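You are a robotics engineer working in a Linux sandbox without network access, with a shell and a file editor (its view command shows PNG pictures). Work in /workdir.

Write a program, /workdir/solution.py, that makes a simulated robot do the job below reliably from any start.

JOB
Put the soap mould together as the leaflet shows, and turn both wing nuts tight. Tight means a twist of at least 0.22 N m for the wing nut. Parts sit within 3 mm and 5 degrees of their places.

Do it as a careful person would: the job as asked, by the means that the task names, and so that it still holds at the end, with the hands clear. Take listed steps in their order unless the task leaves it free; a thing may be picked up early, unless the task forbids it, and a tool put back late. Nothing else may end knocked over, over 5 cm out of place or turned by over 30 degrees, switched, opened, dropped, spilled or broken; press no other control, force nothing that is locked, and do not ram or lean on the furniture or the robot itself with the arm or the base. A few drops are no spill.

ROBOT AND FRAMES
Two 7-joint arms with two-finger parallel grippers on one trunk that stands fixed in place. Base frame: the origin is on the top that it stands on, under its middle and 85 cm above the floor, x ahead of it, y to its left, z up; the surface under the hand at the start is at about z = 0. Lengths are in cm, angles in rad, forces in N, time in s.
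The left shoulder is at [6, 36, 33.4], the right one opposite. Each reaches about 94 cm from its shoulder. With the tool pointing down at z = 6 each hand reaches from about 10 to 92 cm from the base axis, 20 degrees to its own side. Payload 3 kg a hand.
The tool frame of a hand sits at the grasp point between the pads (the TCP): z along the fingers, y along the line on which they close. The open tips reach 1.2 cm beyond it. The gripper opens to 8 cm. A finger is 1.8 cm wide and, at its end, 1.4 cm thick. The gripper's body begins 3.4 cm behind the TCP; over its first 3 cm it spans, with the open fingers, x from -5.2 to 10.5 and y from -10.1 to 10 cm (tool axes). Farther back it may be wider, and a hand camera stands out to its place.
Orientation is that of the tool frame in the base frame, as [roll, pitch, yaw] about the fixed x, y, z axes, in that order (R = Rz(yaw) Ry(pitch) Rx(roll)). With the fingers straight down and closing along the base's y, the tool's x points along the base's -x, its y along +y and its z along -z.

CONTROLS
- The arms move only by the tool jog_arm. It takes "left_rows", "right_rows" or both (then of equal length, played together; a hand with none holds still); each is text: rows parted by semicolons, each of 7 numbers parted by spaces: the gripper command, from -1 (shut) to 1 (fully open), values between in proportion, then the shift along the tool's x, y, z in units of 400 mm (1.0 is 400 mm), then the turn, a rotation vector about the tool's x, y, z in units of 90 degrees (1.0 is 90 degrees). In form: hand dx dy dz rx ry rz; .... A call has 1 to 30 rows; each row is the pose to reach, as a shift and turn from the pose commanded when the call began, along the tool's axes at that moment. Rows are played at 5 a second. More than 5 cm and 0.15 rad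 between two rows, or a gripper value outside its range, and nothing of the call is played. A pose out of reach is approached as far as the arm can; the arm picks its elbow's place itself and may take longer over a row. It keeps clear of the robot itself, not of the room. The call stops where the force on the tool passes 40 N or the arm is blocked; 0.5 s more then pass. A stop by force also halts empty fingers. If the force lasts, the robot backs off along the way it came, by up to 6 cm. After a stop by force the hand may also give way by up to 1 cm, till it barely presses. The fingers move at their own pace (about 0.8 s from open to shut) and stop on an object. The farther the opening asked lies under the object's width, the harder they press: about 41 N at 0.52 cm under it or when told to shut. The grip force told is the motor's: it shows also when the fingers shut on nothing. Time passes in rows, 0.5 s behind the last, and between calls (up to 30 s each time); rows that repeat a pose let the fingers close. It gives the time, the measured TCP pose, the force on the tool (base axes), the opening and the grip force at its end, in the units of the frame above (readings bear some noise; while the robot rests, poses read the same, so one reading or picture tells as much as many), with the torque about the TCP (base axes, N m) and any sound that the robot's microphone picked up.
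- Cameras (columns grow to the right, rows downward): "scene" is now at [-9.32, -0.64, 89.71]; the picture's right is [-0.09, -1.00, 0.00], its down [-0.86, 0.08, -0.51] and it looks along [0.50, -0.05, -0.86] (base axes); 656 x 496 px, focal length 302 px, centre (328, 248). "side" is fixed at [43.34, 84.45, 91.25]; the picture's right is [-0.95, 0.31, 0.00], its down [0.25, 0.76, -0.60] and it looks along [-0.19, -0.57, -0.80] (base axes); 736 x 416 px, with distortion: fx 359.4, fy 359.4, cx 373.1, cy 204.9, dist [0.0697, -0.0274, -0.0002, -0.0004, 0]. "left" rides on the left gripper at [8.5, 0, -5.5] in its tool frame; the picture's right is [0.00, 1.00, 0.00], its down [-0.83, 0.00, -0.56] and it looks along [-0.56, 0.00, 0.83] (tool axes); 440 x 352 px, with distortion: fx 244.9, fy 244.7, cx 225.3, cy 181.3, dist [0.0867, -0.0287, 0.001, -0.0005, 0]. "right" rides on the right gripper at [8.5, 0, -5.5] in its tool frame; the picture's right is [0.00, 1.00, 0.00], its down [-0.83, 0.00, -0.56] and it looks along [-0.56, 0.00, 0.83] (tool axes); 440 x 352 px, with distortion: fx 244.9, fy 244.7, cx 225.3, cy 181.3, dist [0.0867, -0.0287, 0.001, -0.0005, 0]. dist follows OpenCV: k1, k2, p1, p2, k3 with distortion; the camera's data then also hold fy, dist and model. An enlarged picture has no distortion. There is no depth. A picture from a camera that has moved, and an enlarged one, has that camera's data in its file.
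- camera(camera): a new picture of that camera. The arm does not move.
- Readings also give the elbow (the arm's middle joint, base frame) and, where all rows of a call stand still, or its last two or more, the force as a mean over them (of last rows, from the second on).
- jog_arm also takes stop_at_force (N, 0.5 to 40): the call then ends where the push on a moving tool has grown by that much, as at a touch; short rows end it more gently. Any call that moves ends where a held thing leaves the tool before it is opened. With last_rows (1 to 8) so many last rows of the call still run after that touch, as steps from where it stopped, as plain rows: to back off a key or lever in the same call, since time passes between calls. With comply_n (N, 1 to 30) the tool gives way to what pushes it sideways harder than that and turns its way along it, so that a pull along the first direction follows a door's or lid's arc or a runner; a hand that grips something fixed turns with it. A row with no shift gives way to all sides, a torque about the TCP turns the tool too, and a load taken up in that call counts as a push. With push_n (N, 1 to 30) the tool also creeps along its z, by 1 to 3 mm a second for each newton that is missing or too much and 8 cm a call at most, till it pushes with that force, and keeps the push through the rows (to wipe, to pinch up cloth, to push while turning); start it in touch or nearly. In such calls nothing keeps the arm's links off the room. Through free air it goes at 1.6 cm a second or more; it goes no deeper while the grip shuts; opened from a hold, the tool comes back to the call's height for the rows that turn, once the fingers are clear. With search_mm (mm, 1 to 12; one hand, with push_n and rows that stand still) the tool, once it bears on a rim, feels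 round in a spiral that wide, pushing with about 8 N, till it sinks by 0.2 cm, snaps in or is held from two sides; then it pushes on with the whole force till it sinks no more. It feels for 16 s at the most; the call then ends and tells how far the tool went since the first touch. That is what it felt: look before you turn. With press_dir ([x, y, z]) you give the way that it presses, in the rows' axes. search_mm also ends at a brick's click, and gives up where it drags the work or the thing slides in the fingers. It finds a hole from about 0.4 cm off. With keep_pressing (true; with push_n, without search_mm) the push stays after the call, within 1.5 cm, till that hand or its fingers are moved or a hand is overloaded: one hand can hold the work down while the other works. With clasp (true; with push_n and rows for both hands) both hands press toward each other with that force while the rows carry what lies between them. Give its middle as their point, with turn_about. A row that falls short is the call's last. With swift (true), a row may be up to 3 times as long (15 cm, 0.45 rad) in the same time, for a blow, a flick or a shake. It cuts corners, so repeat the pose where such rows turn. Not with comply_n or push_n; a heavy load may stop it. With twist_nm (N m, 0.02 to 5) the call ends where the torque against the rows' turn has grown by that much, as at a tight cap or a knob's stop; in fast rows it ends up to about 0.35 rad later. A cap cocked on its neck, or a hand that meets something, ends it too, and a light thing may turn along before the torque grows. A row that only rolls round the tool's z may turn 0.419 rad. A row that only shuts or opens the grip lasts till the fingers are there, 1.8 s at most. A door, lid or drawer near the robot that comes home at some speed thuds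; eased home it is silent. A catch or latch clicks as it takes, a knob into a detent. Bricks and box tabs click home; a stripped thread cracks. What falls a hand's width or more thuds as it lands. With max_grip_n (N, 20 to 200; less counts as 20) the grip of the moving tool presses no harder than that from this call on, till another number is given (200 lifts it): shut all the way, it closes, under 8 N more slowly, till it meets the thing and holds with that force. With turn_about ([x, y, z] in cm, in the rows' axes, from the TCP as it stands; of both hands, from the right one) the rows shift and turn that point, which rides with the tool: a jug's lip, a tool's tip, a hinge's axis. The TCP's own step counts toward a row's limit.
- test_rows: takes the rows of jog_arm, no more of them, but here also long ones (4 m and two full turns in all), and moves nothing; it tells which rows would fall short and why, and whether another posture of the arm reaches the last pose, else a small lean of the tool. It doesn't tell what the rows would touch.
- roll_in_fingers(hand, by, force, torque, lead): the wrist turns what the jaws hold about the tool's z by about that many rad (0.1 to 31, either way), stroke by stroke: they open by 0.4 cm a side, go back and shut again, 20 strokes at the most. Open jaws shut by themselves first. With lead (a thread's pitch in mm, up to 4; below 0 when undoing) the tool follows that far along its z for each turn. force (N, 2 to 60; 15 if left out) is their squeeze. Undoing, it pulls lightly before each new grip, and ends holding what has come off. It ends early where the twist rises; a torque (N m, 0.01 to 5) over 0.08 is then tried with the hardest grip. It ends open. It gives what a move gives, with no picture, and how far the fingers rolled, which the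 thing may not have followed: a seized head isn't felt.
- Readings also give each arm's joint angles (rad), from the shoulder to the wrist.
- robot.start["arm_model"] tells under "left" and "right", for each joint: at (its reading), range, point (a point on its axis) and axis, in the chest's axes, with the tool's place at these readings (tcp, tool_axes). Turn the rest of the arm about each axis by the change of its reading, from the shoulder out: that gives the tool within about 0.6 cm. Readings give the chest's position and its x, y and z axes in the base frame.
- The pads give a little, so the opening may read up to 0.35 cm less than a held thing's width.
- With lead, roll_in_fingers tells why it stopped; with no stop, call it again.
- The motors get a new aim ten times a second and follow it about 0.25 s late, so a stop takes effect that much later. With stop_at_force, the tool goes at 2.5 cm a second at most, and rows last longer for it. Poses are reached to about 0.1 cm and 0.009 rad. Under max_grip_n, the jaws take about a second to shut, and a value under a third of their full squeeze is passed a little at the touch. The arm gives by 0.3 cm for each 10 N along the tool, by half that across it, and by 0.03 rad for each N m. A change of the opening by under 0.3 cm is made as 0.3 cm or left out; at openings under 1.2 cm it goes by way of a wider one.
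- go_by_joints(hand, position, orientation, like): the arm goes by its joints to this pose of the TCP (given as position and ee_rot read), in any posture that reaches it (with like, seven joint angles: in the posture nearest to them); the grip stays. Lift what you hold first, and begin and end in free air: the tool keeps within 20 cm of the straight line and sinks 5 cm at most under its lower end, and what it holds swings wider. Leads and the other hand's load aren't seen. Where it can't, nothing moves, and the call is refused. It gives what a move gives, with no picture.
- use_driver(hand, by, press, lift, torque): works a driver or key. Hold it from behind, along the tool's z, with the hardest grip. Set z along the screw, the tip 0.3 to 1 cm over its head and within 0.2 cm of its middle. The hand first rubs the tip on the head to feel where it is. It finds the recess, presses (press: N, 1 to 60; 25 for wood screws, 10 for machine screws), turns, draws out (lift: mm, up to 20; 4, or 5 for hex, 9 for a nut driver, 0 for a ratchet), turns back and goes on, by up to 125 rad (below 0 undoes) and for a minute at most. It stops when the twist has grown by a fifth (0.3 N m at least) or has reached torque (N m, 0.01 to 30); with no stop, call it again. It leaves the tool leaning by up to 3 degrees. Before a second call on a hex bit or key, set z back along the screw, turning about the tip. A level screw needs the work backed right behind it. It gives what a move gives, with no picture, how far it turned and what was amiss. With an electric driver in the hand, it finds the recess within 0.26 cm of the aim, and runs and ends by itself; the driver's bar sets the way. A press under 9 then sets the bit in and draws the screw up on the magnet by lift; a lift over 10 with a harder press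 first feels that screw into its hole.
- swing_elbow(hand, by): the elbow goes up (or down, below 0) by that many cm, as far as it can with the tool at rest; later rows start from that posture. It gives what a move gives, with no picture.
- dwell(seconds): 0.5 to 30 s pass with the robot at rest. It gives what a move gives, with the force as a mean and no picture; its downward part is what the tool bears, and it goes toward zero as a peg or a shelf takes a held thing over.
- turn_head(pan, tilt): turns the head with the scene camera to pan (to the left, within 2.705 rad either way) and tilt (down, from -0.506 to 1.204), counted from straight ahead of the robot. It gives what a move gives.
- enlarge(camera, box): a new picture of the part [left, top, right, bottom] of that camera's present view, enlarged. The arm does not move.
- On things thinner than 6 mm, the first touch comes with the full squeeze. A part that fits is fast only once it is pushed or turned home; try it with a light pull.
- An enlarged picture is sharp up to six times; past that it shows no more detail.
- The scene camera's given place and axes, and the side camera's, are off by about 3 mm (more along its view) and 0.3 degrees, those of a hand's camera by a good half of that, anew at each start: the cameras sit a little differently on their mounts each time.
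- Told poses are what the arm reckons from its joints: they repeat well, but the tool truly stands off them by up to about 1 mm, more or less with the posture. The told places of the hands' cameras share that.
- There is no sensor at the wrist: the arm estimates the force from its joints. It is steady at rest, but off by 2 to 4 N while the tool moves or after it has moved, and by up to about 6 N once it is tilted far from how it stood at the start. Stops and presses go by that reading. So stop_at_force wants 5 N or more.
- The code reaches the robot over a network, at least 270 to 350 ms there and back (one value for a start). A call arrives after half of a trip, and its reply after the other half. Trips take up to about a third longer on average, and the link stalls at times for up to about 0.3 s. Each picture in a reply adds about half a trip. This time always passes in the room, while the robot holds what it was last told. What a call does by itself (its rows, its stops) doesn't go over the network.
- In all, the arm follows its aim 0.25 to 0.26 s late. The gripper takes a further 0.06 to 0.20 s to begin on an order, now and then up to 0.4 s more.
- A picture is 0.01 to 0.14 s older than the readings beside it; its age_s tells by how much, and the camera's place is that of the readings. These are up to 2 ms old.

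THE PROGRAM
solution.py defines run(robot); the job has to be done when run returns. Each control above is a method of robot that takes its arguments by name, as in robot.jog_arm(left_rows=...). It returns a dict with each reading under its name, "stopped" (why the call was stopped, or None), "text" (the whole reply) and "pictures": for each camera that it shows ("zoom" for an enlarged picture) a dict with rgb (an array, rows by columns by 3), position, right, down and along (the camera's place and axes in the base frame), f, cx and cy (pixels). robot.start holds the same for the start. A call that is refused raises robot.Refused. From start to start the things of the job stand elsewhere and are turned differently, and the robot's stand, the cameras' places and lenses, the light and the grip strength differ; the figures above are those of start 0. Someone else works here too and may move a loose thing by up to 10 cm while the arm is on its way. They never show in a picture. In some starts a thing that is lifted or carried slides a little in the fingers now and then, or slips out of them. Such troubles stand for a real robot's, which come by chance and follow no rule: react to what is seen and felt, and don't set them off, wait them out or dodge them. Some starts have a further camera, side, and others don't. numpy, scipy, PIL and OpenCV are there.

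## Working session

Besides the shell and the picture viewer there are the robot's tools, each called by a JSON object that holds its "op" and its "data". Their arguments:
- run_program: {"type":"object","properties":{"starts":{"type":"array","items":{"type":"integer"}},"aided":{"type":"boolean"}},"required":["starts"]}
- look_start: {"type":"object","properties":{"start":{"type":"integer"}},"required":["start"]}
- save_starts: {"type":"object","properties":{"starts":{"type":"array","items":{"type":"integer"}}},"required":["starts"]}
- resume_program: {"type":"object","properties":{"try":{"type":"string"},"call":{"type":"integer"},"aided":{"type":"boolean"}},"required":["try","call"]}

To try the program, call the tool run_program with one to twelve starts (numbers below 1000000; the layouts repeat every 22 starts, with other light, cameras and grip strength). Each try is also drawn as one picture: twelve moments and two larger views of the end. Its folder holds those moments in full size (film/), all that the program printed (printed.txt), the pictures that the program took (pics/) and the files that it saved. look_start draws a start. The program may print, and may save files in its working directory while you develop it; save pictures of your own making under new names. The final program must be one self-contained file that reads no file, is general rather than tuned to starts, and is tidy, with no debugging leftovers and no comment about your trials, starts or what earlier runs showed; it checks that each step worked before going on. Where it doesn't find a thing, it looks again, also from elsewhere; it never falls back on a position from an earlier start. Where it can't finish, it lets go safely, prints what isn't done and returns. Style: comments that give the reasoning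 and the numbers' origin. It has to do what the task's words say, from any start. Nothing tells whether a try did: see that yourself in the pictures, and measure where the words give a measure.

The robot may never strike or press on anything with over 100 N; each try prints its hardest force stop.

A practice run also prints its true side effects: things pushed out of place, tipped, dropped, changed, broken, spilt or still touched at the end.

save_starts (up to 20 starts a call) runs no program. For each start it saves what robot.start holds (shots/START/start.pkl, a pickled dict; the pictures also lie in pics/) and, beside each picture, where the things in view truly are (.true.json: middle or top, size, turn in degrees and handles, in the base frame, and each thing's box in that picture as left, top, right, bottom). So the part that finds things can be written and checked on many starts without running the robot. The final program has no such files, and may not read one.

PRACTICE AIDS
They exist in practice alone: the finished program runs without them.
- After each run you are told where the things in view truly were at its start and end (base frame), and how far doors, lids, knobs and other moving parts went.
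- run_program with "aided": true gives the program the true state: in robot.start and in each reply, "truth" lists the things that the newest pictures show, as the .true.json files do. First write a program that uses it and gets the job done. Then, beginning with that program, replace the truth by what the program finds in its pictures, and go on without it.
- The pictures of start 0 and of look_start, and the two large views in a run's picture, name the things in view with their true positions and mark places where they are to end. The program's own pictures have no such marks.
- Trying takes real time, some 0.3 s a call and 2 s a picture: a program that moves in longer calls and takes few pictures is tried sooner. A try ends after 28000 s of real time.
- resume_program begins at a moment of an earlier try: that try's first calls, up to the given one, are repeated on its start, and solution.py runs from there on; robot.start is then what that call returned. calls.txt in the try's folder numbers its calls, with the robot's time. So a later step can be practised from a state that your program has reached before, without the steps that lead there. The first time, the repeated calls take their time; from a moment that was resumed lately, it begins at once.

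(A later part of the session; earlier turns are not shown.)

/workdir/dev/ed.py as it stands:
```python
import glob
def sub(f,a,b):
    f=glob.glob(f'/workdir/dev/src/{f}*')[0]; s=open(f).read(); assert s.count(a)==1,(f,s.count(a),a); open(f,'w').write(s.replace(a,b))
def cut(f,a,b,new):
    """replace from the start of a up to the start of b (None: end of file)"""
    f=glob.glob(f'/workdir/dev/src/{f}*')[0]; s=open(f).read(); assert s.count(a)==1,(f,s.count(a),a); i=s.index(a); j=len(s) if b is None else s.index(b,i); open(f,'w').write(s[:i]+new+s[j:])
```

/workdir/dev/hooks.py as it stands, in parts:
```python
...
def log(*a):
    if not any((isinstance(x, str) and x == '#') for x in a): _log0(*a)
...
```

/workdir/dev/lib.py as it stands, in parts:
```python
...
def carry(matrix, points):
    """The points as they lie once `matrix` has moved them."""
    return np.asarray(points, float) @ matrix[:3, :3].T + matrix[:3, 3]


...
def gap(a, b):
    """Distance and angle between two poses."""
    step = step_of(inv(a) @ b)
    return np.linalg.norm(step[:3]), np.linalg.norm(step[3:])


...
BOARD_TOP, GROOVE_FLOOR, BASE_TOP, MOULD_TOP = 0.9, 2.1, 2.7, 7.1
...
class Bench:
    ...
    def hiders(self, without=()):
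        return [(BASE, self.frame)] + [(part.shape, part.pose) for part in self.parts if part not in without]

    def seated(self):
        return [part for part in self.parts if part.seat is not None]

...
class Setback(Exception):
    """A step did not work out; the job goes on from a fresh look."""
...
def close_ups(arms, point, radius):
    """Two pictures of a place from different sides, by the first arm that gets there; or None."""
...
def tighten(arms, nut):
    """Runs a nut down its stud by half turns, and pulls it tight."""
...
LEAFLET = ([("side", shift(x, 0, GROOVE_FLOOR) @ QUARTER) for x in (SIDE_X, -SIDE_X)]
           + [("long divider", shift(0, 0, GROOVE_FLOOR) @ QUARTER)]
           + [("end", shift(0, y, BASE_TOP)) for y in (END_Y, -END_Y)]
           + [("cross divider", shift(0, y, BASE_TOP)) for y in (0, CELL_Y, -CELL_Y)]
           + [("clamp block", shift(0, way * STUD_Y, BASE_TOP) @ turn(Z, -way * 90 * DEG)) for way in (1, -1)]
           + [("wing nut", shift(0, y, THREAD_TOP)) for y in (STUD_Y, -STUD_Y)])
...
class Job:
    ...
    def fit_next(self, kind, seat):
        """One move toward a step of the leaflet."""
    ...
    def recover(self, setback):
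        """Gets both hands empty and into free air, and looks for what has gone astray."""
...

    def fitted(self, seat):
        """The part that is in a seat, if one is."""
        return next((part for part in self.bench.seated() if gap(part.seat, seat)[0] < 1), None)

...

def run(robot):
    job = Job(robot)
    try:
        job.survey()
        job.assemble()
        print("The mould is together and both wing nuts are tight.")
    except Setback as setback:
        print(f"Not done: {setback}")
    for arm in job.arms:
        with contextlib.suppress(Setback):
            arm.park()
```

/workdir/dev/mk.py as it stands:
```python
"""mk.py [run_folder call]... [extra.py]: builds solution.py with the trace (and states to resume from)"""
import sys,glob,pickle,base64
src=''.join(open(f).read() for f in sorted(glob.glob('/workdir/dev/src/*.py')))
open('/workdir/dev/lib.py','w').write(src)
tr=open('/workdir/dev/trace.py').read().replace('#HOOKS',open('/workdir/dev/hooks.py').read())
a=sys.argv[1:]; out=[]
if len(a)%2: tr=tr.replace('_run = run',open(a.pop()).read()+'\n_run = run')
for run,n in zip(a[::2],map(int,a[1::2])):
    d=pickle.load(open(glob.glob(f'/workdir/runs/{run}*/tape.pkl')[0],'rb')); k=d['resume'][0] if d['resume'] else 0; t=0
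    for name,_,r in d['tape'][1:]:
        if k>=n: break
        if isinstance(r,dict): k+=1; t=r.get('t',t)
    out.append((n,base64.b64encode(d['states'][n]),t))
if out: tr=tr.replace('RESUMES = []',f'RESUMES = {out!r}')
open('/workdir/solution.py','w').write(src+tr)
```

{"op": "resume_program", "data": {"try": "027_start10", "call": 314}}

```text
start 10: the program ran to its end; ended at 805 s after 136 calls; force stops 0; side effects: none; picture: runs/029_start10/film.png
truly, at the start (base frame, cm): mould side middle [33.3, 23.8, 3.7], turned 0.0 degrees; mould side middle [33.3, 16.0, 3.7], turned 0.0 degrees; long divider middle [33.3, 19.9, 3.7], turned 0.0 degrees; mould end middle [35.3, -18.7, 3.4], turned 0.0 degrees; mould end middle [35.3, -22.0, 3.4], turned 0.0 degrees; cross divider middle [35.3, -24.9, 3.4], turned 0.0 degrees; cross divider middle [35.3, -27.6, 3.4], turned 0.0 degrees; cross divider middle [35.3, -30.3, 3.4], turned 0.0 degrees; clamp block middle [23.1, 8.2, 3.6], turned -90.0 degrees; clamp block middle [19.8, -24.4, 3.6], turned 43.0 degrees; wing nut middle [23.1, -8.0, 2.0], turned -90.0 degrees; wing nut middle [20.4, -15.2, 1.7], turned 28.0 degrees; sprayer pump handle middle [63.0, 2.0, 24.1], slid to 0.0 (shut 0.0, open 9.0); sprayer trigger button middle [63.0, -3.8, 21.0], slid to -0.0 (shut 0.0, open 0.4); stain spray trigger middle [50.3, 15.3, 18.3], turned to -0.0 degrees (shut 0.0, open 18.0); pressure sprayer middle [63.0, 1.3, 10.5], turned 90.0 degrees
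truly, at the end (base frame, cm): mould side middle [30.9, -1.8, 4.6], turned 89.0 degrees; mould side middle [42.5, -2.0, 4.6], turned -91.0 degrees; long divider middle [36.7, -1.9, 4.6], turned -91.0 degrees; mould end middle [36.8, 6.9, 4.9], turned 179.0 degrees; mould end middle [36.6, -10.7, 4.9], turned -1.0 degrees; cross divider middle [36.7, 2.3, 4.9], turned -1.0 degrees; cross divider middle [36.6, -6.1, 4.9], turned 179.0 degrees; cross divider middle [35.3, -30.3, 3.4], turned 0.0 degrees; clamp block middle [36.7, -12.7, 5.4], turned -91.0 degrees; clamp block middle [36.8, 8.9, 5.4], turned 89.0 degrees; wing nut middle [36.8, 9.6, 9.1], turned -84.0 degrees; wing nut middle [36.6, -13.2, 9.1], turned -83.0 degrees; water pitcher middle [28.6, 74.0, 8.5], turned -125.0 degrees; detergent pump middle [64.0, 73.0, 22.9], slid to -0.0 (shut 0.0, open 1.3); softener pump middle [64.0, 59.0, 22.9], slid to -0.0 (shut 0.0, open 1.3); grater drum middle [38.0, -43.0, 13.5], turned to 0.0 degrees (shut 0.0, open 360.0)
truly, parts that move: sprayer pump handle slides from 0 (shut) to 90 (open) mm: 0 at the start, 0 to 0 on the way, 0 at the end; sprayer trigger button slides from 0 (shut) to 4 (open) mm: -0 at the start, -0 to -0 on the way, -0 at the end; stain spray trigger turns from 0 (shut) to 18 (open) degrees: -0 at the start, -0 to -0 on the way, -0 at the end; soap flaker crank turns from 0 (shut) to 360 (open) degrees: 0 at the start, 0 to 0 on the way, 0 at the end; grater drum turns from 0 (shut) to 360 (open) degrees: 0 at the start, 0 to 0 on the way, 0 at the end; detergent pump slides from 0 (shut) to 13 (open) mm: -0 at the start, -0 to -0 on the way, -0 at the end; softener pump slides from 0 (shut) to 13 (open) mm: -0 at the start, -0 to -0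 on the way, -0 at the end
The mould is together and both wing nuts are tight.
calls 450 t 804.6 cpu 14
```

```bash
cd /workdir && dev/lg 029_start10; grep -E "take .*cross" runs/027_start10/log.txt | cut -c1-170; ls runs/029_start10/pics/*zoom.png | tr '\n' ' '
```

```text
 316    0.0   take left wing nut c17.9 at[-0.36  0.99  0.73] w1.46 tilt 5->4 from [-16.74 -12.52   1.67] r[91.4 14.9 28.6] to [-13.   -19.04   1.72] r[  90.   16. -180.]
 324  561.4   set_down [-13.   -19.04   1.72] r[  90.   16. -180.]
 336  581.1   recognise -> 0.70 [-13.02 -19.04   1.67] r[ 90.   16.3 179.5] 1.5s
 336  581.1   take left wing nut c12.7 at[-0.21  0.73  1.78] w4.05 tilt -30->41 from [-13.02 -19.04   1.72] r[ 90.   16.3 179.5] to [-12.82 -17.69   1.2 ] r[ 20.  -0. -30.]
 343  596.5   set_down [-12.82 -17.69   1.2 ] r[ 20.  -0. -30.]
 356  620.1   recognise -> 0.67 [-12.82 -17.77   0.88] r[  1.3  -1.1 148.2] 1.5s
 356  620.1   take left wing nut c1.2 at[0.   0.42 2.18] w4.10 tilt 9->10 from [-12.82 -17.77   0.95] r[  1.3  -1.1 148.2] to [  0.   -11.45   8.7 ] r[  0.   0. 150.]
 374  645.2 tighten STATE wing nut
 441  786.6   spin -> 223: roll 13 stopped in row 8 (left hand): the torque grew by the amount asked; the 0.0s
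 443  792.2   spin -> 52: roll 25 stopped in row 17 (left hand): the torque grew by the amount asked; th 0.0s
 144  243.8   take left cross divider c2.2 at[-2.7   0.    4.35] w0.40 tilt 0->0 from [ -1.37 -23.09   1.21] r[0. 0. 0.] to [-0.    4.25  2.7 ] r[0. 0. 0.]
 163  271.8   take left cross divider c4.0 at[-7.55  0.    4.35] w0.40 tilt 0->0 from [ -1.37 -25.79   1.21] r[0. 0. 0.] to [-0.   -4.25  2.7 ] r[  0.   0. 180.]
runs/029_start10/pics/359_zoom.png runs/029_start10/pics/365_zoom.png runs/029_start10/pics/372_zoom.png runs/029_start10/pics/380_zoom.png runs/029_start10/pics/382_zoom.png runs/029_start10/pics/385_zoom.png runs/029_start10/pics/394_zoom.png runs/029_start10/pics/401_zoom.png runs/029_start10/pics/403_zoom.png runs/029_start10/pics/406_zoom.png runs/029_start10/pics/412_zoom.png runs/029_start10/pics/415_zoom.png runs/029_start10/pics/417_zoom.png runs/029_start10/pics/422_zoom.png runs/029_start10/pics/425_zoom.png runs/029_start10/pics/499_zoom.png 
```

View /workdir/runs/029_start10/film.png

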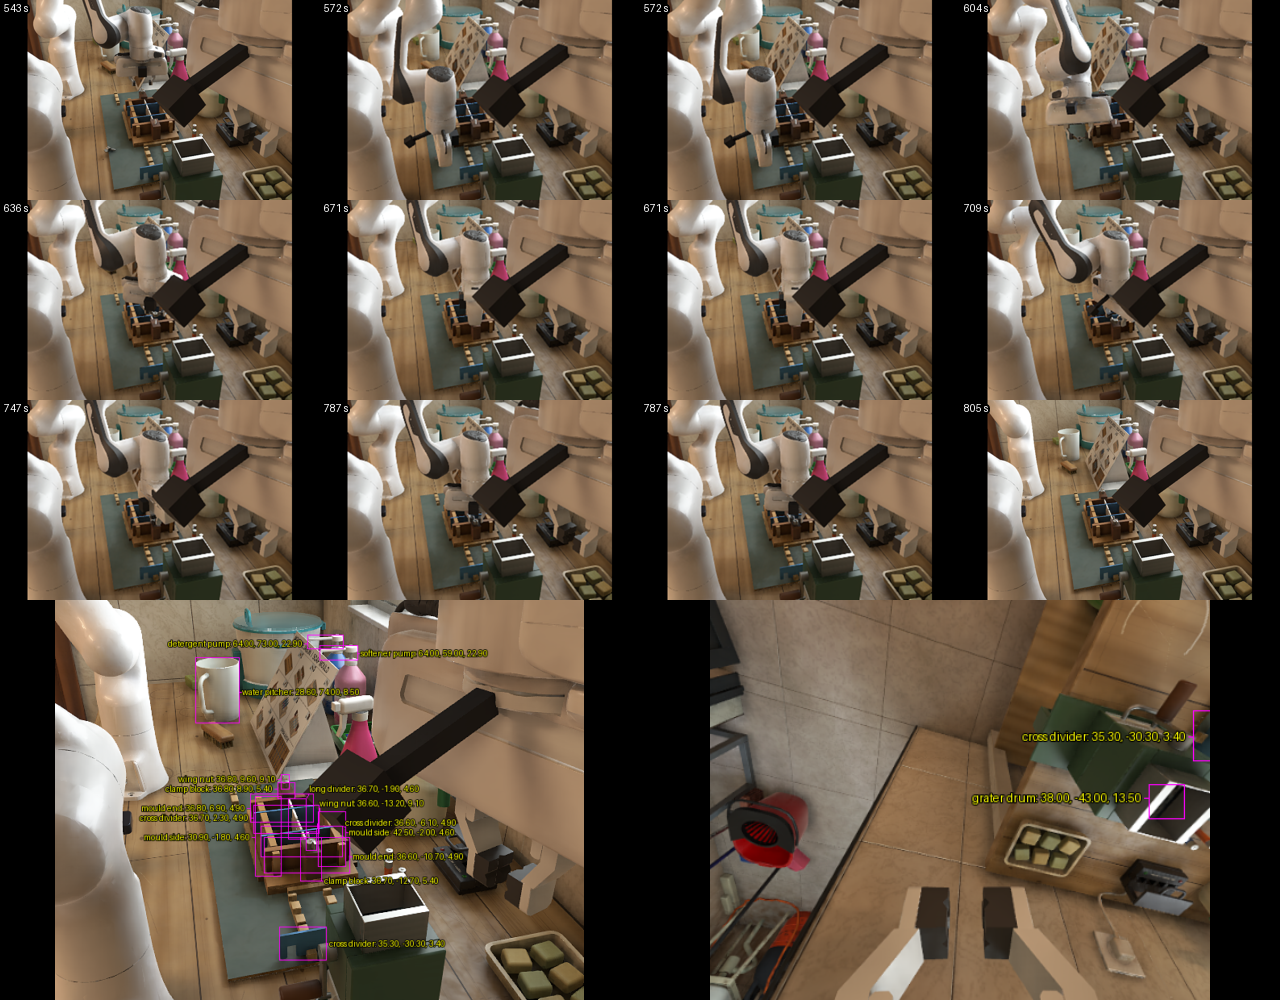

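```bash
cd /workdir
cat > /tmp/edit.py <<'E'
from ed import *
cut('80','    def fitted','def run(','''    def fitted(self, kind, seat):
        """The part of that kind that is in a seat, if one is."""
        return next((part for part in self.bench.seated() if part.kind == kind and gap(part.seat, seat)[0] < 1), None)

    def assemble(self):
        for kind, seat in LEAFLET:
            for _ in range(16):
                try:
                    part = self.fitted(kind, seat)
                    if part is None:
                        self.fit_next(kind, seat)
                    elif kind == "wing nut" and not part.tight:
                        tighten(self.arms, part)
                    else:
                        break
                except Setback as setback:
                    self.recover(setback)
            else:
                raise Setback(f"the {kind} is not in")

    def inspect(self):
        """A last look at the whole mould: every part has to show in its seat."""
        bench = self.bench
        pictures = close_ups(self.arms, carry(bench.frame, MOULD_TOP * Z), 13)
        if not pictures:
            raise Setback("the mould could not be looked over")
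        for part in bench.seated():
            where, support = verify(part.kind, part.pose, pictures, bench.hiders((part,)), (0.1,) * 3 + (0.02,) * 3, 0.25)
            if support < 0.25 or gap(where, part.pose)[0] > 0.4:
                raise Setback(f"a {part.kind} does not show in its seat")


''')
sub('80','''        job.assemble()
''','''        job.assemble()
        job.inspect()
''')
E
PYTHONPATH=dev python /tmp/edit.py && cat >> dev/hooks.py <<'E'
_insp = Job.inspect
def _inspect(job):
    global verify
    v = verify; out = []
    def w(kind, g, *a, **k):
        r = v(kind, g, *a, **k); out.append(f"{kind[:5]} {r[1]:.2f}/{gap(r[0], g)[0]:.2f}"); return r
    verify = w
    try: _insp(job)
    finally: verify = v; log('INSPECT', ' '.join(out))
Job.inspect = _inspect
E
sed -i 's/SETBACK|take /INSPECT|SETBACK|take /' dev/lg; python dev/mk.py
```

```text
(no output)
```

{"op": "run_program", "data": {"starts": [0,3,12,13,14,20], "aided": true}}

```text
start 0: the program ran to its end; ended at 1263 s after 639 calls; force stops 1, the hardest at 40 N; side effects: none; picture: runs/030_start0/film.png
truly, at the start (base frame, cm): mould side middle [28.3, 28.8, 3.7], turned 0.0 degrees; mould side middle [28.3, 21.0, 3.7], turned 0.0 degrees; long divider middle [28.3, 24.9, 3.7], turned 0.0 degrees; mould end middle [30.3, -13.7, 3.4], turned 0.0 degrees; mould end middle [30.3, -17.0, 3.4], turned 0.0 degrees; cross divider middle [30.3, -19.9, 3.4], turned 0.0 degrees; cross divider middle [30.3, -22.6, 3.4], turned 0.0 degrees; cross divider middle [30.3, -25.3, 3.4], turned 0.0 degrees; clamp block middle [18.1, 13.1, 3.6], turned -90.0 degrees; clamp block middle [18.1, 5.1, 3.6], turned -90.0 degrees; wing nut middle [15.4, -6.0, 1.7],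 turned 129.0 degrees; wing nut middle [17.0, -14.3, 1.7], turned -103.0 degrees; sprayer pump handle middle [58.0, 7.0, 24.1], slid to 0.0 (shut 0.0, open 9.0); shutter crank middle [65.1, -23.0, 38.4], turned to 0.0 degrees (shut 0.0, open 360.0); stain spray trigger middle [45.3, 20.3, 18.3], turned to -0.0 degrees (shut 0.0, open 18.0); battery charger plug middle [70.7, -19.0, 14.0], turned -90.0 degrees
truly, at the end (base frame, cm): mould side middle [26.0, 3.2, 4.6], turned 90.0 degrees; mould side middle [37.6, 3.1, 4.6], turned -90.0 degrees; long divider middle [31.7, 3.2, 4.6], turned -90.0 degrees; mould end middle [31.8, 12.0, 4.9], turned -180.0 degrees; mould end middle [31.8, -5.7, 4.9], turned 0.0 degrees; cross divider middle [31.8, 3.1, 4.9], turned 0.0 degrees; cross divider middle [31.7, 7.3, 4.9], turned -180.0 degrees; cross divider middle [31.8, -1.1, 4.9], turned 180.0 degrees; clamp block middle [31.8, 13.9, 5.4], turned 90.0 degrees; clamp block middle [31.8, -7.6, 5.4], turned -90.0 degrees; wing nut middle [19.0, -12.1, 2.0], turned -145.0 degrees; wing nut middle [31.7, 14.6, 9.1], turned -134.0 degrees; softener pump middle [59.0, 64.0, 22.9], slid to -0.0 (shut 0.0, open 1.3); detergent pump middle [59.1, 78.0, 22.9], slid to -0.0 (shut 0.0, open 1.3); water pitcher middle [23.6, 79.0, 8.5], turned -125.0 degrees; soap mould leaflet middle [42.4, 52.8, 13.3], turned -90.0 degrees
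truly, parts that move: sprayer pump handle slides from 0 (shut) to 90 (open) mm: 0 at the start, 0 to 0 on the way, 0 at the end; shutter crank turns from 0 (shut) to 360 (open) degrees: 0 at the start, 0 to 0 on the way, 0 at the end; stain spray trigger turns from 0 (shut) to 18 (open) degrees: -0 at the start, -0 to -0 on the way, -0 at the end; soap flaker crank turns from 0 (shut) to 360 (open) degrees: 0 at the start, 0 to 0 on the way, 0 at the end; softener pump slides from 0 (shut) to 13 (open) mm: -0 at the start, -0 to -0 on the way, -0 at the end; detergent pump slides from 0 (shut) to 13 (open) mm: -0 at the start, -0 to -0 on the way, -0 at the end; grater drum turns from 0 (shut) to 360 (open) degrees: 0 at the start, 0 to 0 on the way, 0 at the end; flake drawer slides from 0 (shut) to 80 (open) mm: 0 at the start, 0 to 0 on the way, 0 at the end
Setback: the wing nut is no longer where it was
Setback: the wing nut is no longer where it was
Setback: the wing nut is no longer where it was
Setback: the left arm has no clear way
Setback: the left arm has no clear way
Setback: the left arm has no clear way
Setback: the wing nut is not in the fingers
Setback: the wing nut is not in the fingers
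Setback: the left arm has no clear way
Setback: the left arm has no clear way
Setback: the left arm has no clear way
Setback: the left arm has no clear way
Setback: the left arm has no clear way
Setback: the left arm has no clear way
Setback: the left arm has no clear way
Setback: the left arm has no clear way
Setback: the left arm has no clear way
Setback: the left arm has no clear way
Setback: the left arm has no clear way
Setback: the left arm has no clear way
Not done: the wing nut is not in
calls 621 t 1263.1 cpu 196

start 3: the program ran to its end; ended at 1211 s after 642 calls; force stops 0; side effects: none; picture: runs/030_start3/film.png
truly, at the start (base frame, cm): mould side middle [33.3, 28.8, 3.7], turned 0.0 degrees; mould side middle [33.3, 21.0, 3.7], turned 0.0 degrees; long divider middle [33.3, 24.9, 3.7], turned 0.0 degrees; mould end middle [35.3, -13.7, 3.4], turned 0.0 degrees; mould end middle [35.3, -17.0, 3.4], turned 0.0 degrees; cross divider middle [35.3, -19.9, 3.4], turned 0.0 degrees; cross divider middle [35.3, -22.6, 3.4], turned 0.0 degrees; cross divider middle [35.3, -25.3, 3.4], turned 0.0 degrees; clamp block middle [16.0, -10.0, 2.5], turned 177.0 degrees; clamp block middle [24.6, -4.7, 3.6], turned -75.0 degrees; wing nut middle [22.6, -25.7, 1.7], turned -27.0 degrees; wing nut middle [21.5, -14.7, 1.7], turned 22.0 degrees; stain spray trigger middle [50.3, 20.3, 18.3], turned to -0.0 degrees (shut 0.0, open 18.0); sprayer pump handle middle [63.0, 7.0, 24.1], slid to 0.0 (shut 0.0, open 9.0); sprayer trigger button middle [63.0, 1.2, 21.0], slid to -0.0 (shut 0.0, open 0.4); grater drum middle [38.0, -38.0, 13.5], turned to 0.0 degrees (shut 0.0, open 360.0)
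truly, at the end (base frame, cm): mould side middle [31.0, 3.2, 4.6], turned 90.0 degrees; mould side middle [42.6, 3.1, 4.6], turned -90.0 degrees; long divider middle [36.8, 3.2, 4.6], turned -90.0 degrees; mould end middle [36.8, 12.0, 4.9], turned 180.0 degrees; mould end middle [36.7, -5.7, 4.9], turned 0.0 degrees; cross divider middle [36.7, 3.1, 4.9], turned 0.0 degrees; cross divider middle [36.8, 7.4, 4.9], turned 0.0 degrees; cross divider middle [36.8, -1.1, 4.9], turned 180.0 degrees; clamp block middle [36.7, -7.5, 5.4], turned -90.0 degrees; clamp block middle [36.9, 14.0, 5.4], turned 91.0 degrees; wing nut middle [36.6, -8.2, 9.1], turned 65.0 degrees; wing nut middle [36.8, 14.6, 9.1], turned 59.0 degrees; softener pump middle [64.0, 64.0, 22.9], slid to -0.0 (shut 0.0, open 1.3); water pitcher middle [28.6, 79.0, 8.5], turned -125.0 degrees; detergent pump middle [64.1, 78.0, 22.9], slid to -0.0 (shut 0.0, open 1.3); soap mould leaflet middle [47.4, 52.8, 13.3], turned -90.0 degrees
truly, parts that move: stain spray trigger turns from 0 (shut) to 18 (open) degrees: -0 at the start, -0 to -0 on the way, -0 at the end; sprayer pump handle slides from 0 (shut) to 90 (open) mm: 0 at the start, 0 to 0 on the way, 0 at the end; sprayer trigger button slides from 0 (shut) to 4 (open) mm: -0 at the start, -0 to -0 on the way, -0 at the end; grater drum turns from 0 (shut) to 360 (open) degrees: 0 at the start, 0 to 0 on the way, 0 at the end; shutter crank turns from 0 (shut) to 360 (open) degrees: 0 at the start, 0 to 0 on the way, 0 at the end; soap flaker crank turns from 0 (shut) to 360 (open) degrees: 0 at the start, 0 to 0 on the way, 0 at the end; flake drawer slides from 0 (shut) to 80 (open) mm: 0 at the start, 0 to 0 on the way, 0 at the end; softener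 pump slides from 0 (shut) to 13 (open) mm: -0 at the start, -0 to -0 on the way, -0 at the end
Setback: the wing nut is no longer where it was
Setback: the wing nut is no longer where it was
Setback: the wing nut is no longer where it was
Setback: the left arm was stopped on its way: stopped (left hand): the held thing left the tool; the commanded pose is now the measured one
Setback: the wing nut is no longer where it was
Setback: the wing nut is no longer where it was
Setback: the wing nut is no longer where it was
The mould is together and both wing nuts are tight.
calls 642 t 1211.1 cpu 127

start 12: the program ran to its end; ended at 729 s after 387 calls; force stops 0; side effects: none; picture: runs/030_start12/film.png
truly, at the start (base frame, cm): mould side middle [28.3, 23.8, 3.7], turned 0.0 degrees; mould side middle [28.3, 16.0, 3.7], turned 0.0 degrees; long divider middle [28.3, 19.9, 3.7], turned 0.0 degrees; mould end middle [19.5, -24.5, 3.1], turned 87.0 degrees; mould end middle [30.3, -22.0, 3.4], turned 0.0 degrees; cross divider middle [30.3, -24.9, 3.4], turned 0.0 degrees; cross divider middle [30.3, -27.6, 3.4], turned 0.0 degrees; cross divider middle [30.3, -30.3, 3.4], turned 0.0 degrees; clamp block middle [18.1, 8.2, 3.6], turned -90.0 degrees; clamp block middle [18.1, 0.2, 3.6], turned -90.0 degrees; wing nut middle [20.9, -12.6, 1.7], turned -71.0 degrees; wing nut middle [15.2, -13.4, 1.7], turned 158.0 degrees; sprayer pump handle middle [58.0, 2.0, 24.1], slid to 0.0 (shut 0.0, open 9.0); stain spray trigger middle [45.3, 15.3, 18.3], turned to -0.0 degrees (shut 0.0, open 18.0); sprayer trigger button middle [58.0, -3.8, 21.0], slid to -0.0 (shut 0.0, open 0.4); stain spray middle [48.5, 15.8, 11.8], turned -170.0 degrees
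truly, at the end (base frame, cm): mould side middle [25.9, -1.7, 4.6], turned -91.0 degrees; mould side middle [37.5, -1.9, 4.6], turned -91.0 degrees; long divider middle [31.7, -1.8, 4.6], turned -91.0 degrees; mould end middle [31.8, 7.0, 4.9], turned -1.0 degrees; mould end middle [31.6, -10.6, 4.9], turned -1.0 degrees; cross divider middle [31.7, -1.8, 4.9], turned -1.0 degrees; cross divider middle [31.8, 2.4, 4.9], turned -1.0 degrees; cross divider middle [31.7, -6.0, 4.9], turned 179.0 degrees; clamp block middle [31.9, 8.9, 5.4], turned 89.0 degrees; clamp block middle [31.6, -12.6, 5.4], turned -91.0 degrees; wing nut middle [21.0, -12.8, 1.7], turned -71.0 degrees; wing nut middle [31.8, 9.6, 9.1], turned 100.0 degrees; detergent pump middle [59.0, 73.0, 22.9], slid to -0.0 (shut 0.0, open 1.3); softener pump middle [59.0, 59.0, 22.9], slid to -0.0 (shut 0.0, open 1.3); water pitcher middle [23.6, 74.0, 8.5], turned -125.0 degrees; hand-crank washer lid middle [47.8, 100.0, 24.0], turned to -0.0 degrees (shut 0.0, open 100.0)
truly, parts that move: sprayer pump handle slides from 0 (shut) to 90 (open) mm: 0 at the start, 0 to 0 on the way, 0 at the end; stain spray trigger turns from 0 (shut) to 18 (open) degrees: -0 at the start, -0 to -0 on the way, -0 at the end; sprayer trigger button slides from 0 (shut) to 4 (open) mm: -0 at the start, -0 to -0 on the way, -0 at the end; shutter crank turns from 0 (shut) to 360 (open) degrees: 0 at the start, 0 to 0 on the way, 0 at the end; detergent pump slides from 0 (shut) to 13 (open) mm: -0 at the start, -0 to -0 on the way, -0 at the end; softener pump slides from 0 (shut) to 13 (open) mm: -0 at the start, -0 to -0 on the way, -0 at the end; hand-crank washer lid turns from 0 (shut) to 100 (open) degrees: -0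 at the start, -0 to -0 on the way, -0 at the end; soap flaker crank turns from 0 (shut) to 360 (open) degrees: 0 at the start, 0 to 0 on the way, 0 at the end
Setback: the wing nut is no longer where it was
Setback: there is no way to take the wing nut
Setback: there is no way to take the wing nut
Setback: there is no way to take the wing nut
Setback: there is no way to take the wing nut
Setback: there is no way to take the wing nut
Setback: there is no way to take the wing nut
Setback: there is no way to take the wing nut
Setback: there is no way to take the wing nut
Setback: there is no way to take the wing nut
Setback: there is no way to take the wing nut
Setback: there is no way to take the wing nut
Setback: there is no way to take the wing nut
Setback: there is no way to take the wing nut
Setback: there is no way to take the wing nut
Setback: there is no way to take the wing nut
Setback: there is no way to take the wing nut
Not done: the wing nut is not in
calls 387 t 729.3 cpu 97

start 13: the program ran to its end; ended at 1113 s after 566 calls; force stops 0; side effects: none; picture: runs/030_start13/film.png
truly, at the start (base frame, cm): mould side middle [33.3, 18.8, 3.7], turned 0.0 degrees; mould side middle [33.3, 11.0, 3.7], turned 0.0 degrees; long divider middle [33.3, 14.9, 3.7], turned 0.0 degrees; mould end middle [35.3, -23.7, 3.4], turned 0.0 degrees; mould end middle [18.8, -26.8, 3.0], turned -6.0 degrees; cross divider middle [35.3, -29.9, 3.4], turned 0.0 degrees; cross divider middle [35.3, -32.6, 3.4], turned 0.0 degrees; cross divider middle [35.3, -35.3, 3.4], turned 0.0 degrees; clamp block middle [23.1, 3.2, 3.6], turned -90.0 degrees; clamp block middle [23.1, -4.8, 3.6], turned -90.0 degrees; wing nut middle [22.1, -19.9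, 1.7], turned -158.0 degrees; wing nut middle [25.0, -33.7, 1.7], turned 96.0 degrees; sprayer pump handle middle [63.0, -3.0, 24.1], slid to 0.0 (shut 0.0, open 9.0); stain spray trigger middle [50.3, 10.3, 18.3], turned to -0.0 degrees (shut 0.0, open 18.0); stain spray middle [53.5, 10.8, 11.8], turned -170.0 degrees; shutter crank middle [70.1, -33.0, 38.4], turned to 0.0 degrees (shut 0.0, open 360.0)
truly, at the end (base frame, cm): mould side middle [30.9, -6.9, 4.6], turned -90.0 degrees; mould side middle [42.5, -6.9, 4.6], turned -90.0 degrees; long divider middle [36.7, -6.9, 4.6], turned -90.0 degrees; mould end middle [36.8, 1.9, 4.9], turned 0.0 degrees; mould end middle [36.7, -15.8, 4.9], turned 0.0 degrees; cross divider middle [36.7, -6.9, 4.9], turned 0.0 degrees; cross divider middle [36.7, -2.7, 4.9], turned 0.0 degrees; cross divider middle [36.7, -11.2, 4.9], turned 0.0 degrees; clamp block middle [36.8, 3.9, 5.4], turned 90.0 degrees; clamp block middle [36.7, -17.7, 5.4], turned -90.0 degrees; wing nut middle [36.7, -18.3, 9.1], turned -25.0 degrees; wing nut middle [36.8, 4.5, 9.1], turned -71.0 degrees; water pitcher middle [28.6, 69.0, 8.5], turned -125.0 degrees; detergent pump middle [64.0, 68.0, 22.9], slid to -0.0 (shut 0.0, open 1.3); grater drum middle [38.0, -48.0, 13.5], turned to 0.0 degrees (shut 0.0, open 360.0); hand-crank washer lid middle [52.8, 95.0, 24.0], turned to -0.0 degrees (shut 0.0, open 100.0)
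truly, parts that move: sprayer pump handle slides from 0 (shut) to 90 (open) mm: 0 at the start, 0 to 0 on the way, 0 at the end; stain spray trigger turns from 0 (shut) to 18 (open) degrees: -0 at the start, -0 to -0 on the way, -0 at the end; shutter crank turns from 0 (shut) to 360 (open) degrees: 0 at the start, 0 to 0 on the way, 0 at the end; sprayer trigger button slides from 0 (shut) to 4 (open) mm: -0 at the start, -0 to -0 on the way, -0 at the end; soap flaker crank turns from 0 (shut) to 360 (open) degrees: 0 at the start, 0 to 0 on the way, 0 at the end; flake drawer slides from 0 (shut) to 80 (open) mm: 0 at the start, 0 to 0 on the way, 0 at the end; softener pump slides from 0 (shut) to 13 (open) mm: -0 at the start, -0 to -0 on the way, -0 at the end; detergent pump slides from 0 (shut) to 13 (open) mm: -0 at the start, -0 to -0 on the way, -0 at the end
Setback: the left arm was stopped on its way: stopped (left hand): the held thing left the tool; the commanded pose is now the measured one
Setback: the wing nut is no longer where it was
Setback: the wing nut is no longer where it was
The mould is together and both wing nuts are tight.
calls 566 t 1112.8 cpu 110

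start 14: the program ran to its end; ended at 458 s after 254 calls; force stops 0; side effects: none; picture: runs/030_start14/film.png
truly, at the start (base frame, cm): mould side middle [33.3, 23.8, 3.7], turned 0.0 degrees; mould side middle [33.3, 16.0, 3.7], turned 0.0 degrees; long divider middle [33.3, 19.9, 3.7], turned 0.0 degrees; mould end middle [35.3, -18.7, 3.4], turned 0.0 degrees; mould end middle [35.3, -22.0, 3.4], turned 0.0 degrees; cross divider middle [35.3, -24.9, 3.4], turned 0.0 degrees; cross divider middle [35.3, -27.6, 3.4], turned 0.0 degrees; cross divider middle [35.3, -30.3, 3.4], turned 0.0 degrees; clamp block middle [23.1, 8.2, 3.6], turned -90.0 degrees; clamp block middle [23.1, 0.2, 3.6], turned -90.0 degrees; wing nut middle [18.7, -18.7, 0.8], turned -68.0 degrees; wing nut middle [24.1, -22.8, 1.7], turned -124.0 degrees; stain spray trigger middle [50.3, 15.3, 18.3], turned to -0.0 degrees (shut 0.0, open 18.0); sprayer pump handle middle [63.0, 2.0, 24.1], slid to 0.0 (shut 0.0, open 9.0); shutter crank middle [70.1, -28.0, 38.4], turned to 0.0 degrees (shut 0.0, open 360.0); stain spray middle [53.5, 15.8, 11.8], turned -170.0 degrees
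truly, at the end (base frame, cm): mould side middle [42.5, -1.7, 4.6], turned 90.0 degrees; mould side middle [30.9, -1.9, 4.6], turned -90.0 degrees; long divider middle [36.6, -1.8, 4.6], turned -90.0 degrees; mould end middle [36.7, 7.0, 4.9], turned -179.0 degrees; mould end middle [36.7, -10.6, 4.9], turned 1.0 degrees; cross divider middle [34.2, -20.4, 2.5], turned -1.0 degrees; cross divider middle [36.7, -1.8, 4.9], turned -180.0 degrees; cross divider middle [36.6, 2.4, 4.9], turned 1.0 degrees; clamp block middle [23.1, 8.2, 3.6], turned -90.0 degrees; clamp block middle [23.1, 0.2, 3.6], turned -90.0 degrees; wing nut middle [18.7, -18.7, 0.8], turned -68.0 degrees; wing nut middle [24.2, -22.6, 1.7], turned -124.0 degrees; water pitcher middle [28.6, 74.0, 8.5], turned -125.0 degrees; detergent pump middle [64.0, 73.0, 22.9], slid to -0.0 (shut 0.0, open 1.3); softener pump middle [64.0, 59.0, 22.9], slid to -0.0 (shut 0.0, open 1.3); grater drum middle [38.0, -43.0, 13.5], turned to 0.0 degrees (shut 0.0, open 360.0)
truly, parts that move: stain spray trigger turns from 0 (shut) to 18 (open) degrees: -0 at the start, -0 to -0 on the way, -0 at the end; sprayer pump handle slides from 0 (shut) to 90 (open) mm: 0 at the start, 0 to 0 on the way, 0 at the end; shutter crank turns from 0 (shut) to 360 (open) degrees: 0 at the start, 0 to 0 on the way, 0 at the end; grater drum turns from 0 (shut) to 360 (open) degrees: 0 at the start, 0 to 0 on the way, 0 at the end; sprayer trigger button slides from 0 (shut) to 4 (open) mm: -0 at the start, -0 to -0 on the way, -0 at the end; soap flaker crank turns from 0 (shut) to 360 (open) degrees: 0 at the start, 0 to 0 on the way, 0 at the end; flake drawer slides from 0 (shut) to 80 (open) mm: 0 at the start, 0 to 0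 on the way, 0 at the end; detergent pump slides from 0 (shut) to 13 (open) mm: -0 at the start, -0 to -0 on the way, -0 at the end
Setback: the side is not in the fingers
Setback: the side is not in the fingers
Setback: the long divider is not in the fingers
Setback: the left arm was stopped on its way: stopped (left hand): the held thing left the tool; the commanded pose is now the measured one
Setback: the cross divider is not in the fingers
Setback: there is no way to take the cross divider
Setback: there is no way to take the cross divider
Setback: there is no way to take the cross divider
Setback: there is no way to take the cross divider
Setback: there is no way to take the cross divider
Setback: there is no way to take the cross divider
Setback: there is no way to take the cross divider
Setback: there is no way to take the cross divider
Setback: there is no way to take the cross divider
Setback: there is no way to take the cross divider
Setback: there is no way to take the cross divider
Setback: there is no way to take the cross divider
Setback: there is no way to take the cross divider
Setback: there is no way to take the cross divider
Setback: there is no way to take the cross divider
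Setback: there is no way to take the cross divider
Not done: the cross divider is not in
calls 254 t 457.5 cpu 68

start 20: the program ran to its end; ended at 1065 s after 518 calls; force stops 0; side effects: none; picture: runs/030_start20/film.png
truly, at the start (base frame, cm): mould side middle [28.3, 33.8, 3.7], turned 0.0 degrees; mould side middle [28.3, 26.0, 3.7], turned 0.0 degrees; long divider middle [28.3, 29.9, 3.7], turned 0.0 degrees; mould end middle [30.3, -8.7, 3.4], turned 0.0 degrees; mould end middle [19.5, -18.9, 3.1], turned -83.0 degrees; cross divider middle [30.3, -14.9, 3.4], turned 0.0 degrees; cross divider middle [30.3, -17.6, 3.4], turned 0.0 degrees; cross divider middle [30.3, -20.3, 3.4], turned 0.0 degrees; clamp block middle [18.1, 18.1, 3.6], turned -90.0 degrees; clamp block middle [18.1, 10.1, 3.6], turned -90.0 degrees; wing nut middle [14.0, -16.4, 1.0], turned -156.0 degrees; wing nut middle [18.1, -5.2, 2.0], turned -90.0 degrees; stain spray trigger middle [45.3, 25.3, 18.3], turned to -0.0 degrees (shut 0.0, open 18.0); stain spray middle [48.5, 25.8, 11.8], turned -170.0 degrees; sprayer trigger button middle [58.0, 6.2, 21.0], slid to -0.0 (shut 0.0, open 0.4); battery charger plug middle [70.7, -14.0, 14.0], turned -90.0 degrees
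truly, at the end (base frame, cm): mould side middle [25.8, 8.2, 4.6], turned 90.0 degrees; mould side middle [37.4, 8.2, 4.6], turned -90.0 degrees; long divider middle [31.7, 8.2, 4.6], turned -91.0 degrees; mould end middle [31.8, 17.0, 4.9], turned 0.0 degrees; mould end middle [31.6, -0.6, 4.9], turned 180.0 degrees; cross divider middle [31.7, 8.2, 4.9], turned 0.0 degrees; cross divider middle [31.7, 12.4, 4.9], turned -180.0 degrees; cross divider middle [31.6, 4.0, 4.9], turned -180.0 degrees; clamp block middle [31.7, 18.9, 5.4], turned 90.0 degrees; clamp block middle [31.5, -2.5, 5.4], turned -90.0 degrees; wing nut middle [31.6, -3.2, 9.7], turned -91.0 degrees; wing nut middle [31.7, 19.6, 9.1], turned -8.0 degrees; softener pump middle [59.0, 69.0, 22.9], slid to -0.0 (shut 0.0, open 1.3); detergent pump middle [59.1, 83.0, 22.9], slid to -0.0 (shut 0.0, open 1.3); soap mould leaflet middle [42.4, 57.8, 13.3], turned -90.0 degrees; water pitcher middle [23.6, 84.0, 8.5], turned -125.0 degrees
truly, parts that move: stain spray trigger turns from 0 (shut) to 18 (open) degrees: -0 at the start, -0 to -0 on the way, -0 at the end; sprayer trigger button slides from 0 (shut) to 4 (open) mm: -0 at the start, -0 to -0 on the way, -0 at the end; sprayer pump handle slides from 0 (shut) to 90 (open) mm: 0 at the start, 0 to 0 on the way, 0 at the end; soap flaker crank turns from 0 (shut) to 360 (open) degrees: 0 at the start, 0 to 0 on the way, 0 at the end; grater drum turns from 0 (shut) to 360 (open) degrees: 0 at the start, 0 to 0 on the way, 0 at the end; flake drawer slides from 0 (shut) to 80 (open) mm: 0 at the start, 0 to 0 on the way, 0 at the end; softener pump slides from 0 (shut) to 13 (open) mm: -0 at the start, -0 to -0 on the way, -0 at the end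; detergent pump slides from 0 (shut) to 13 (open) mm: -0 at the start, -0 to -0 on the way, -0 at the end
Setback: the wing nut is no longer where it was
Setback: the wing nut is no longer where it was
Setback: the wing nut is no longer where it was
Setback: the wing nut is no longer where it was
Setback: the wing nut is no longer where it was
Setback: the wing nut is no longer where it was
Setback: the wing nut is no longer where it was
Setback: the wing nut is no longer where it was
Setback: the wing nut is no longer where it was
Setback: the wing nut is no longer where it was
Setback: the wing nut is no longer where it was
Setback: the wing nut is no longer where it was
Setback: the wing nut is no longer where it was
Not done: the wing nut is not in
calls 518 t 1064.6 cpu 120
```

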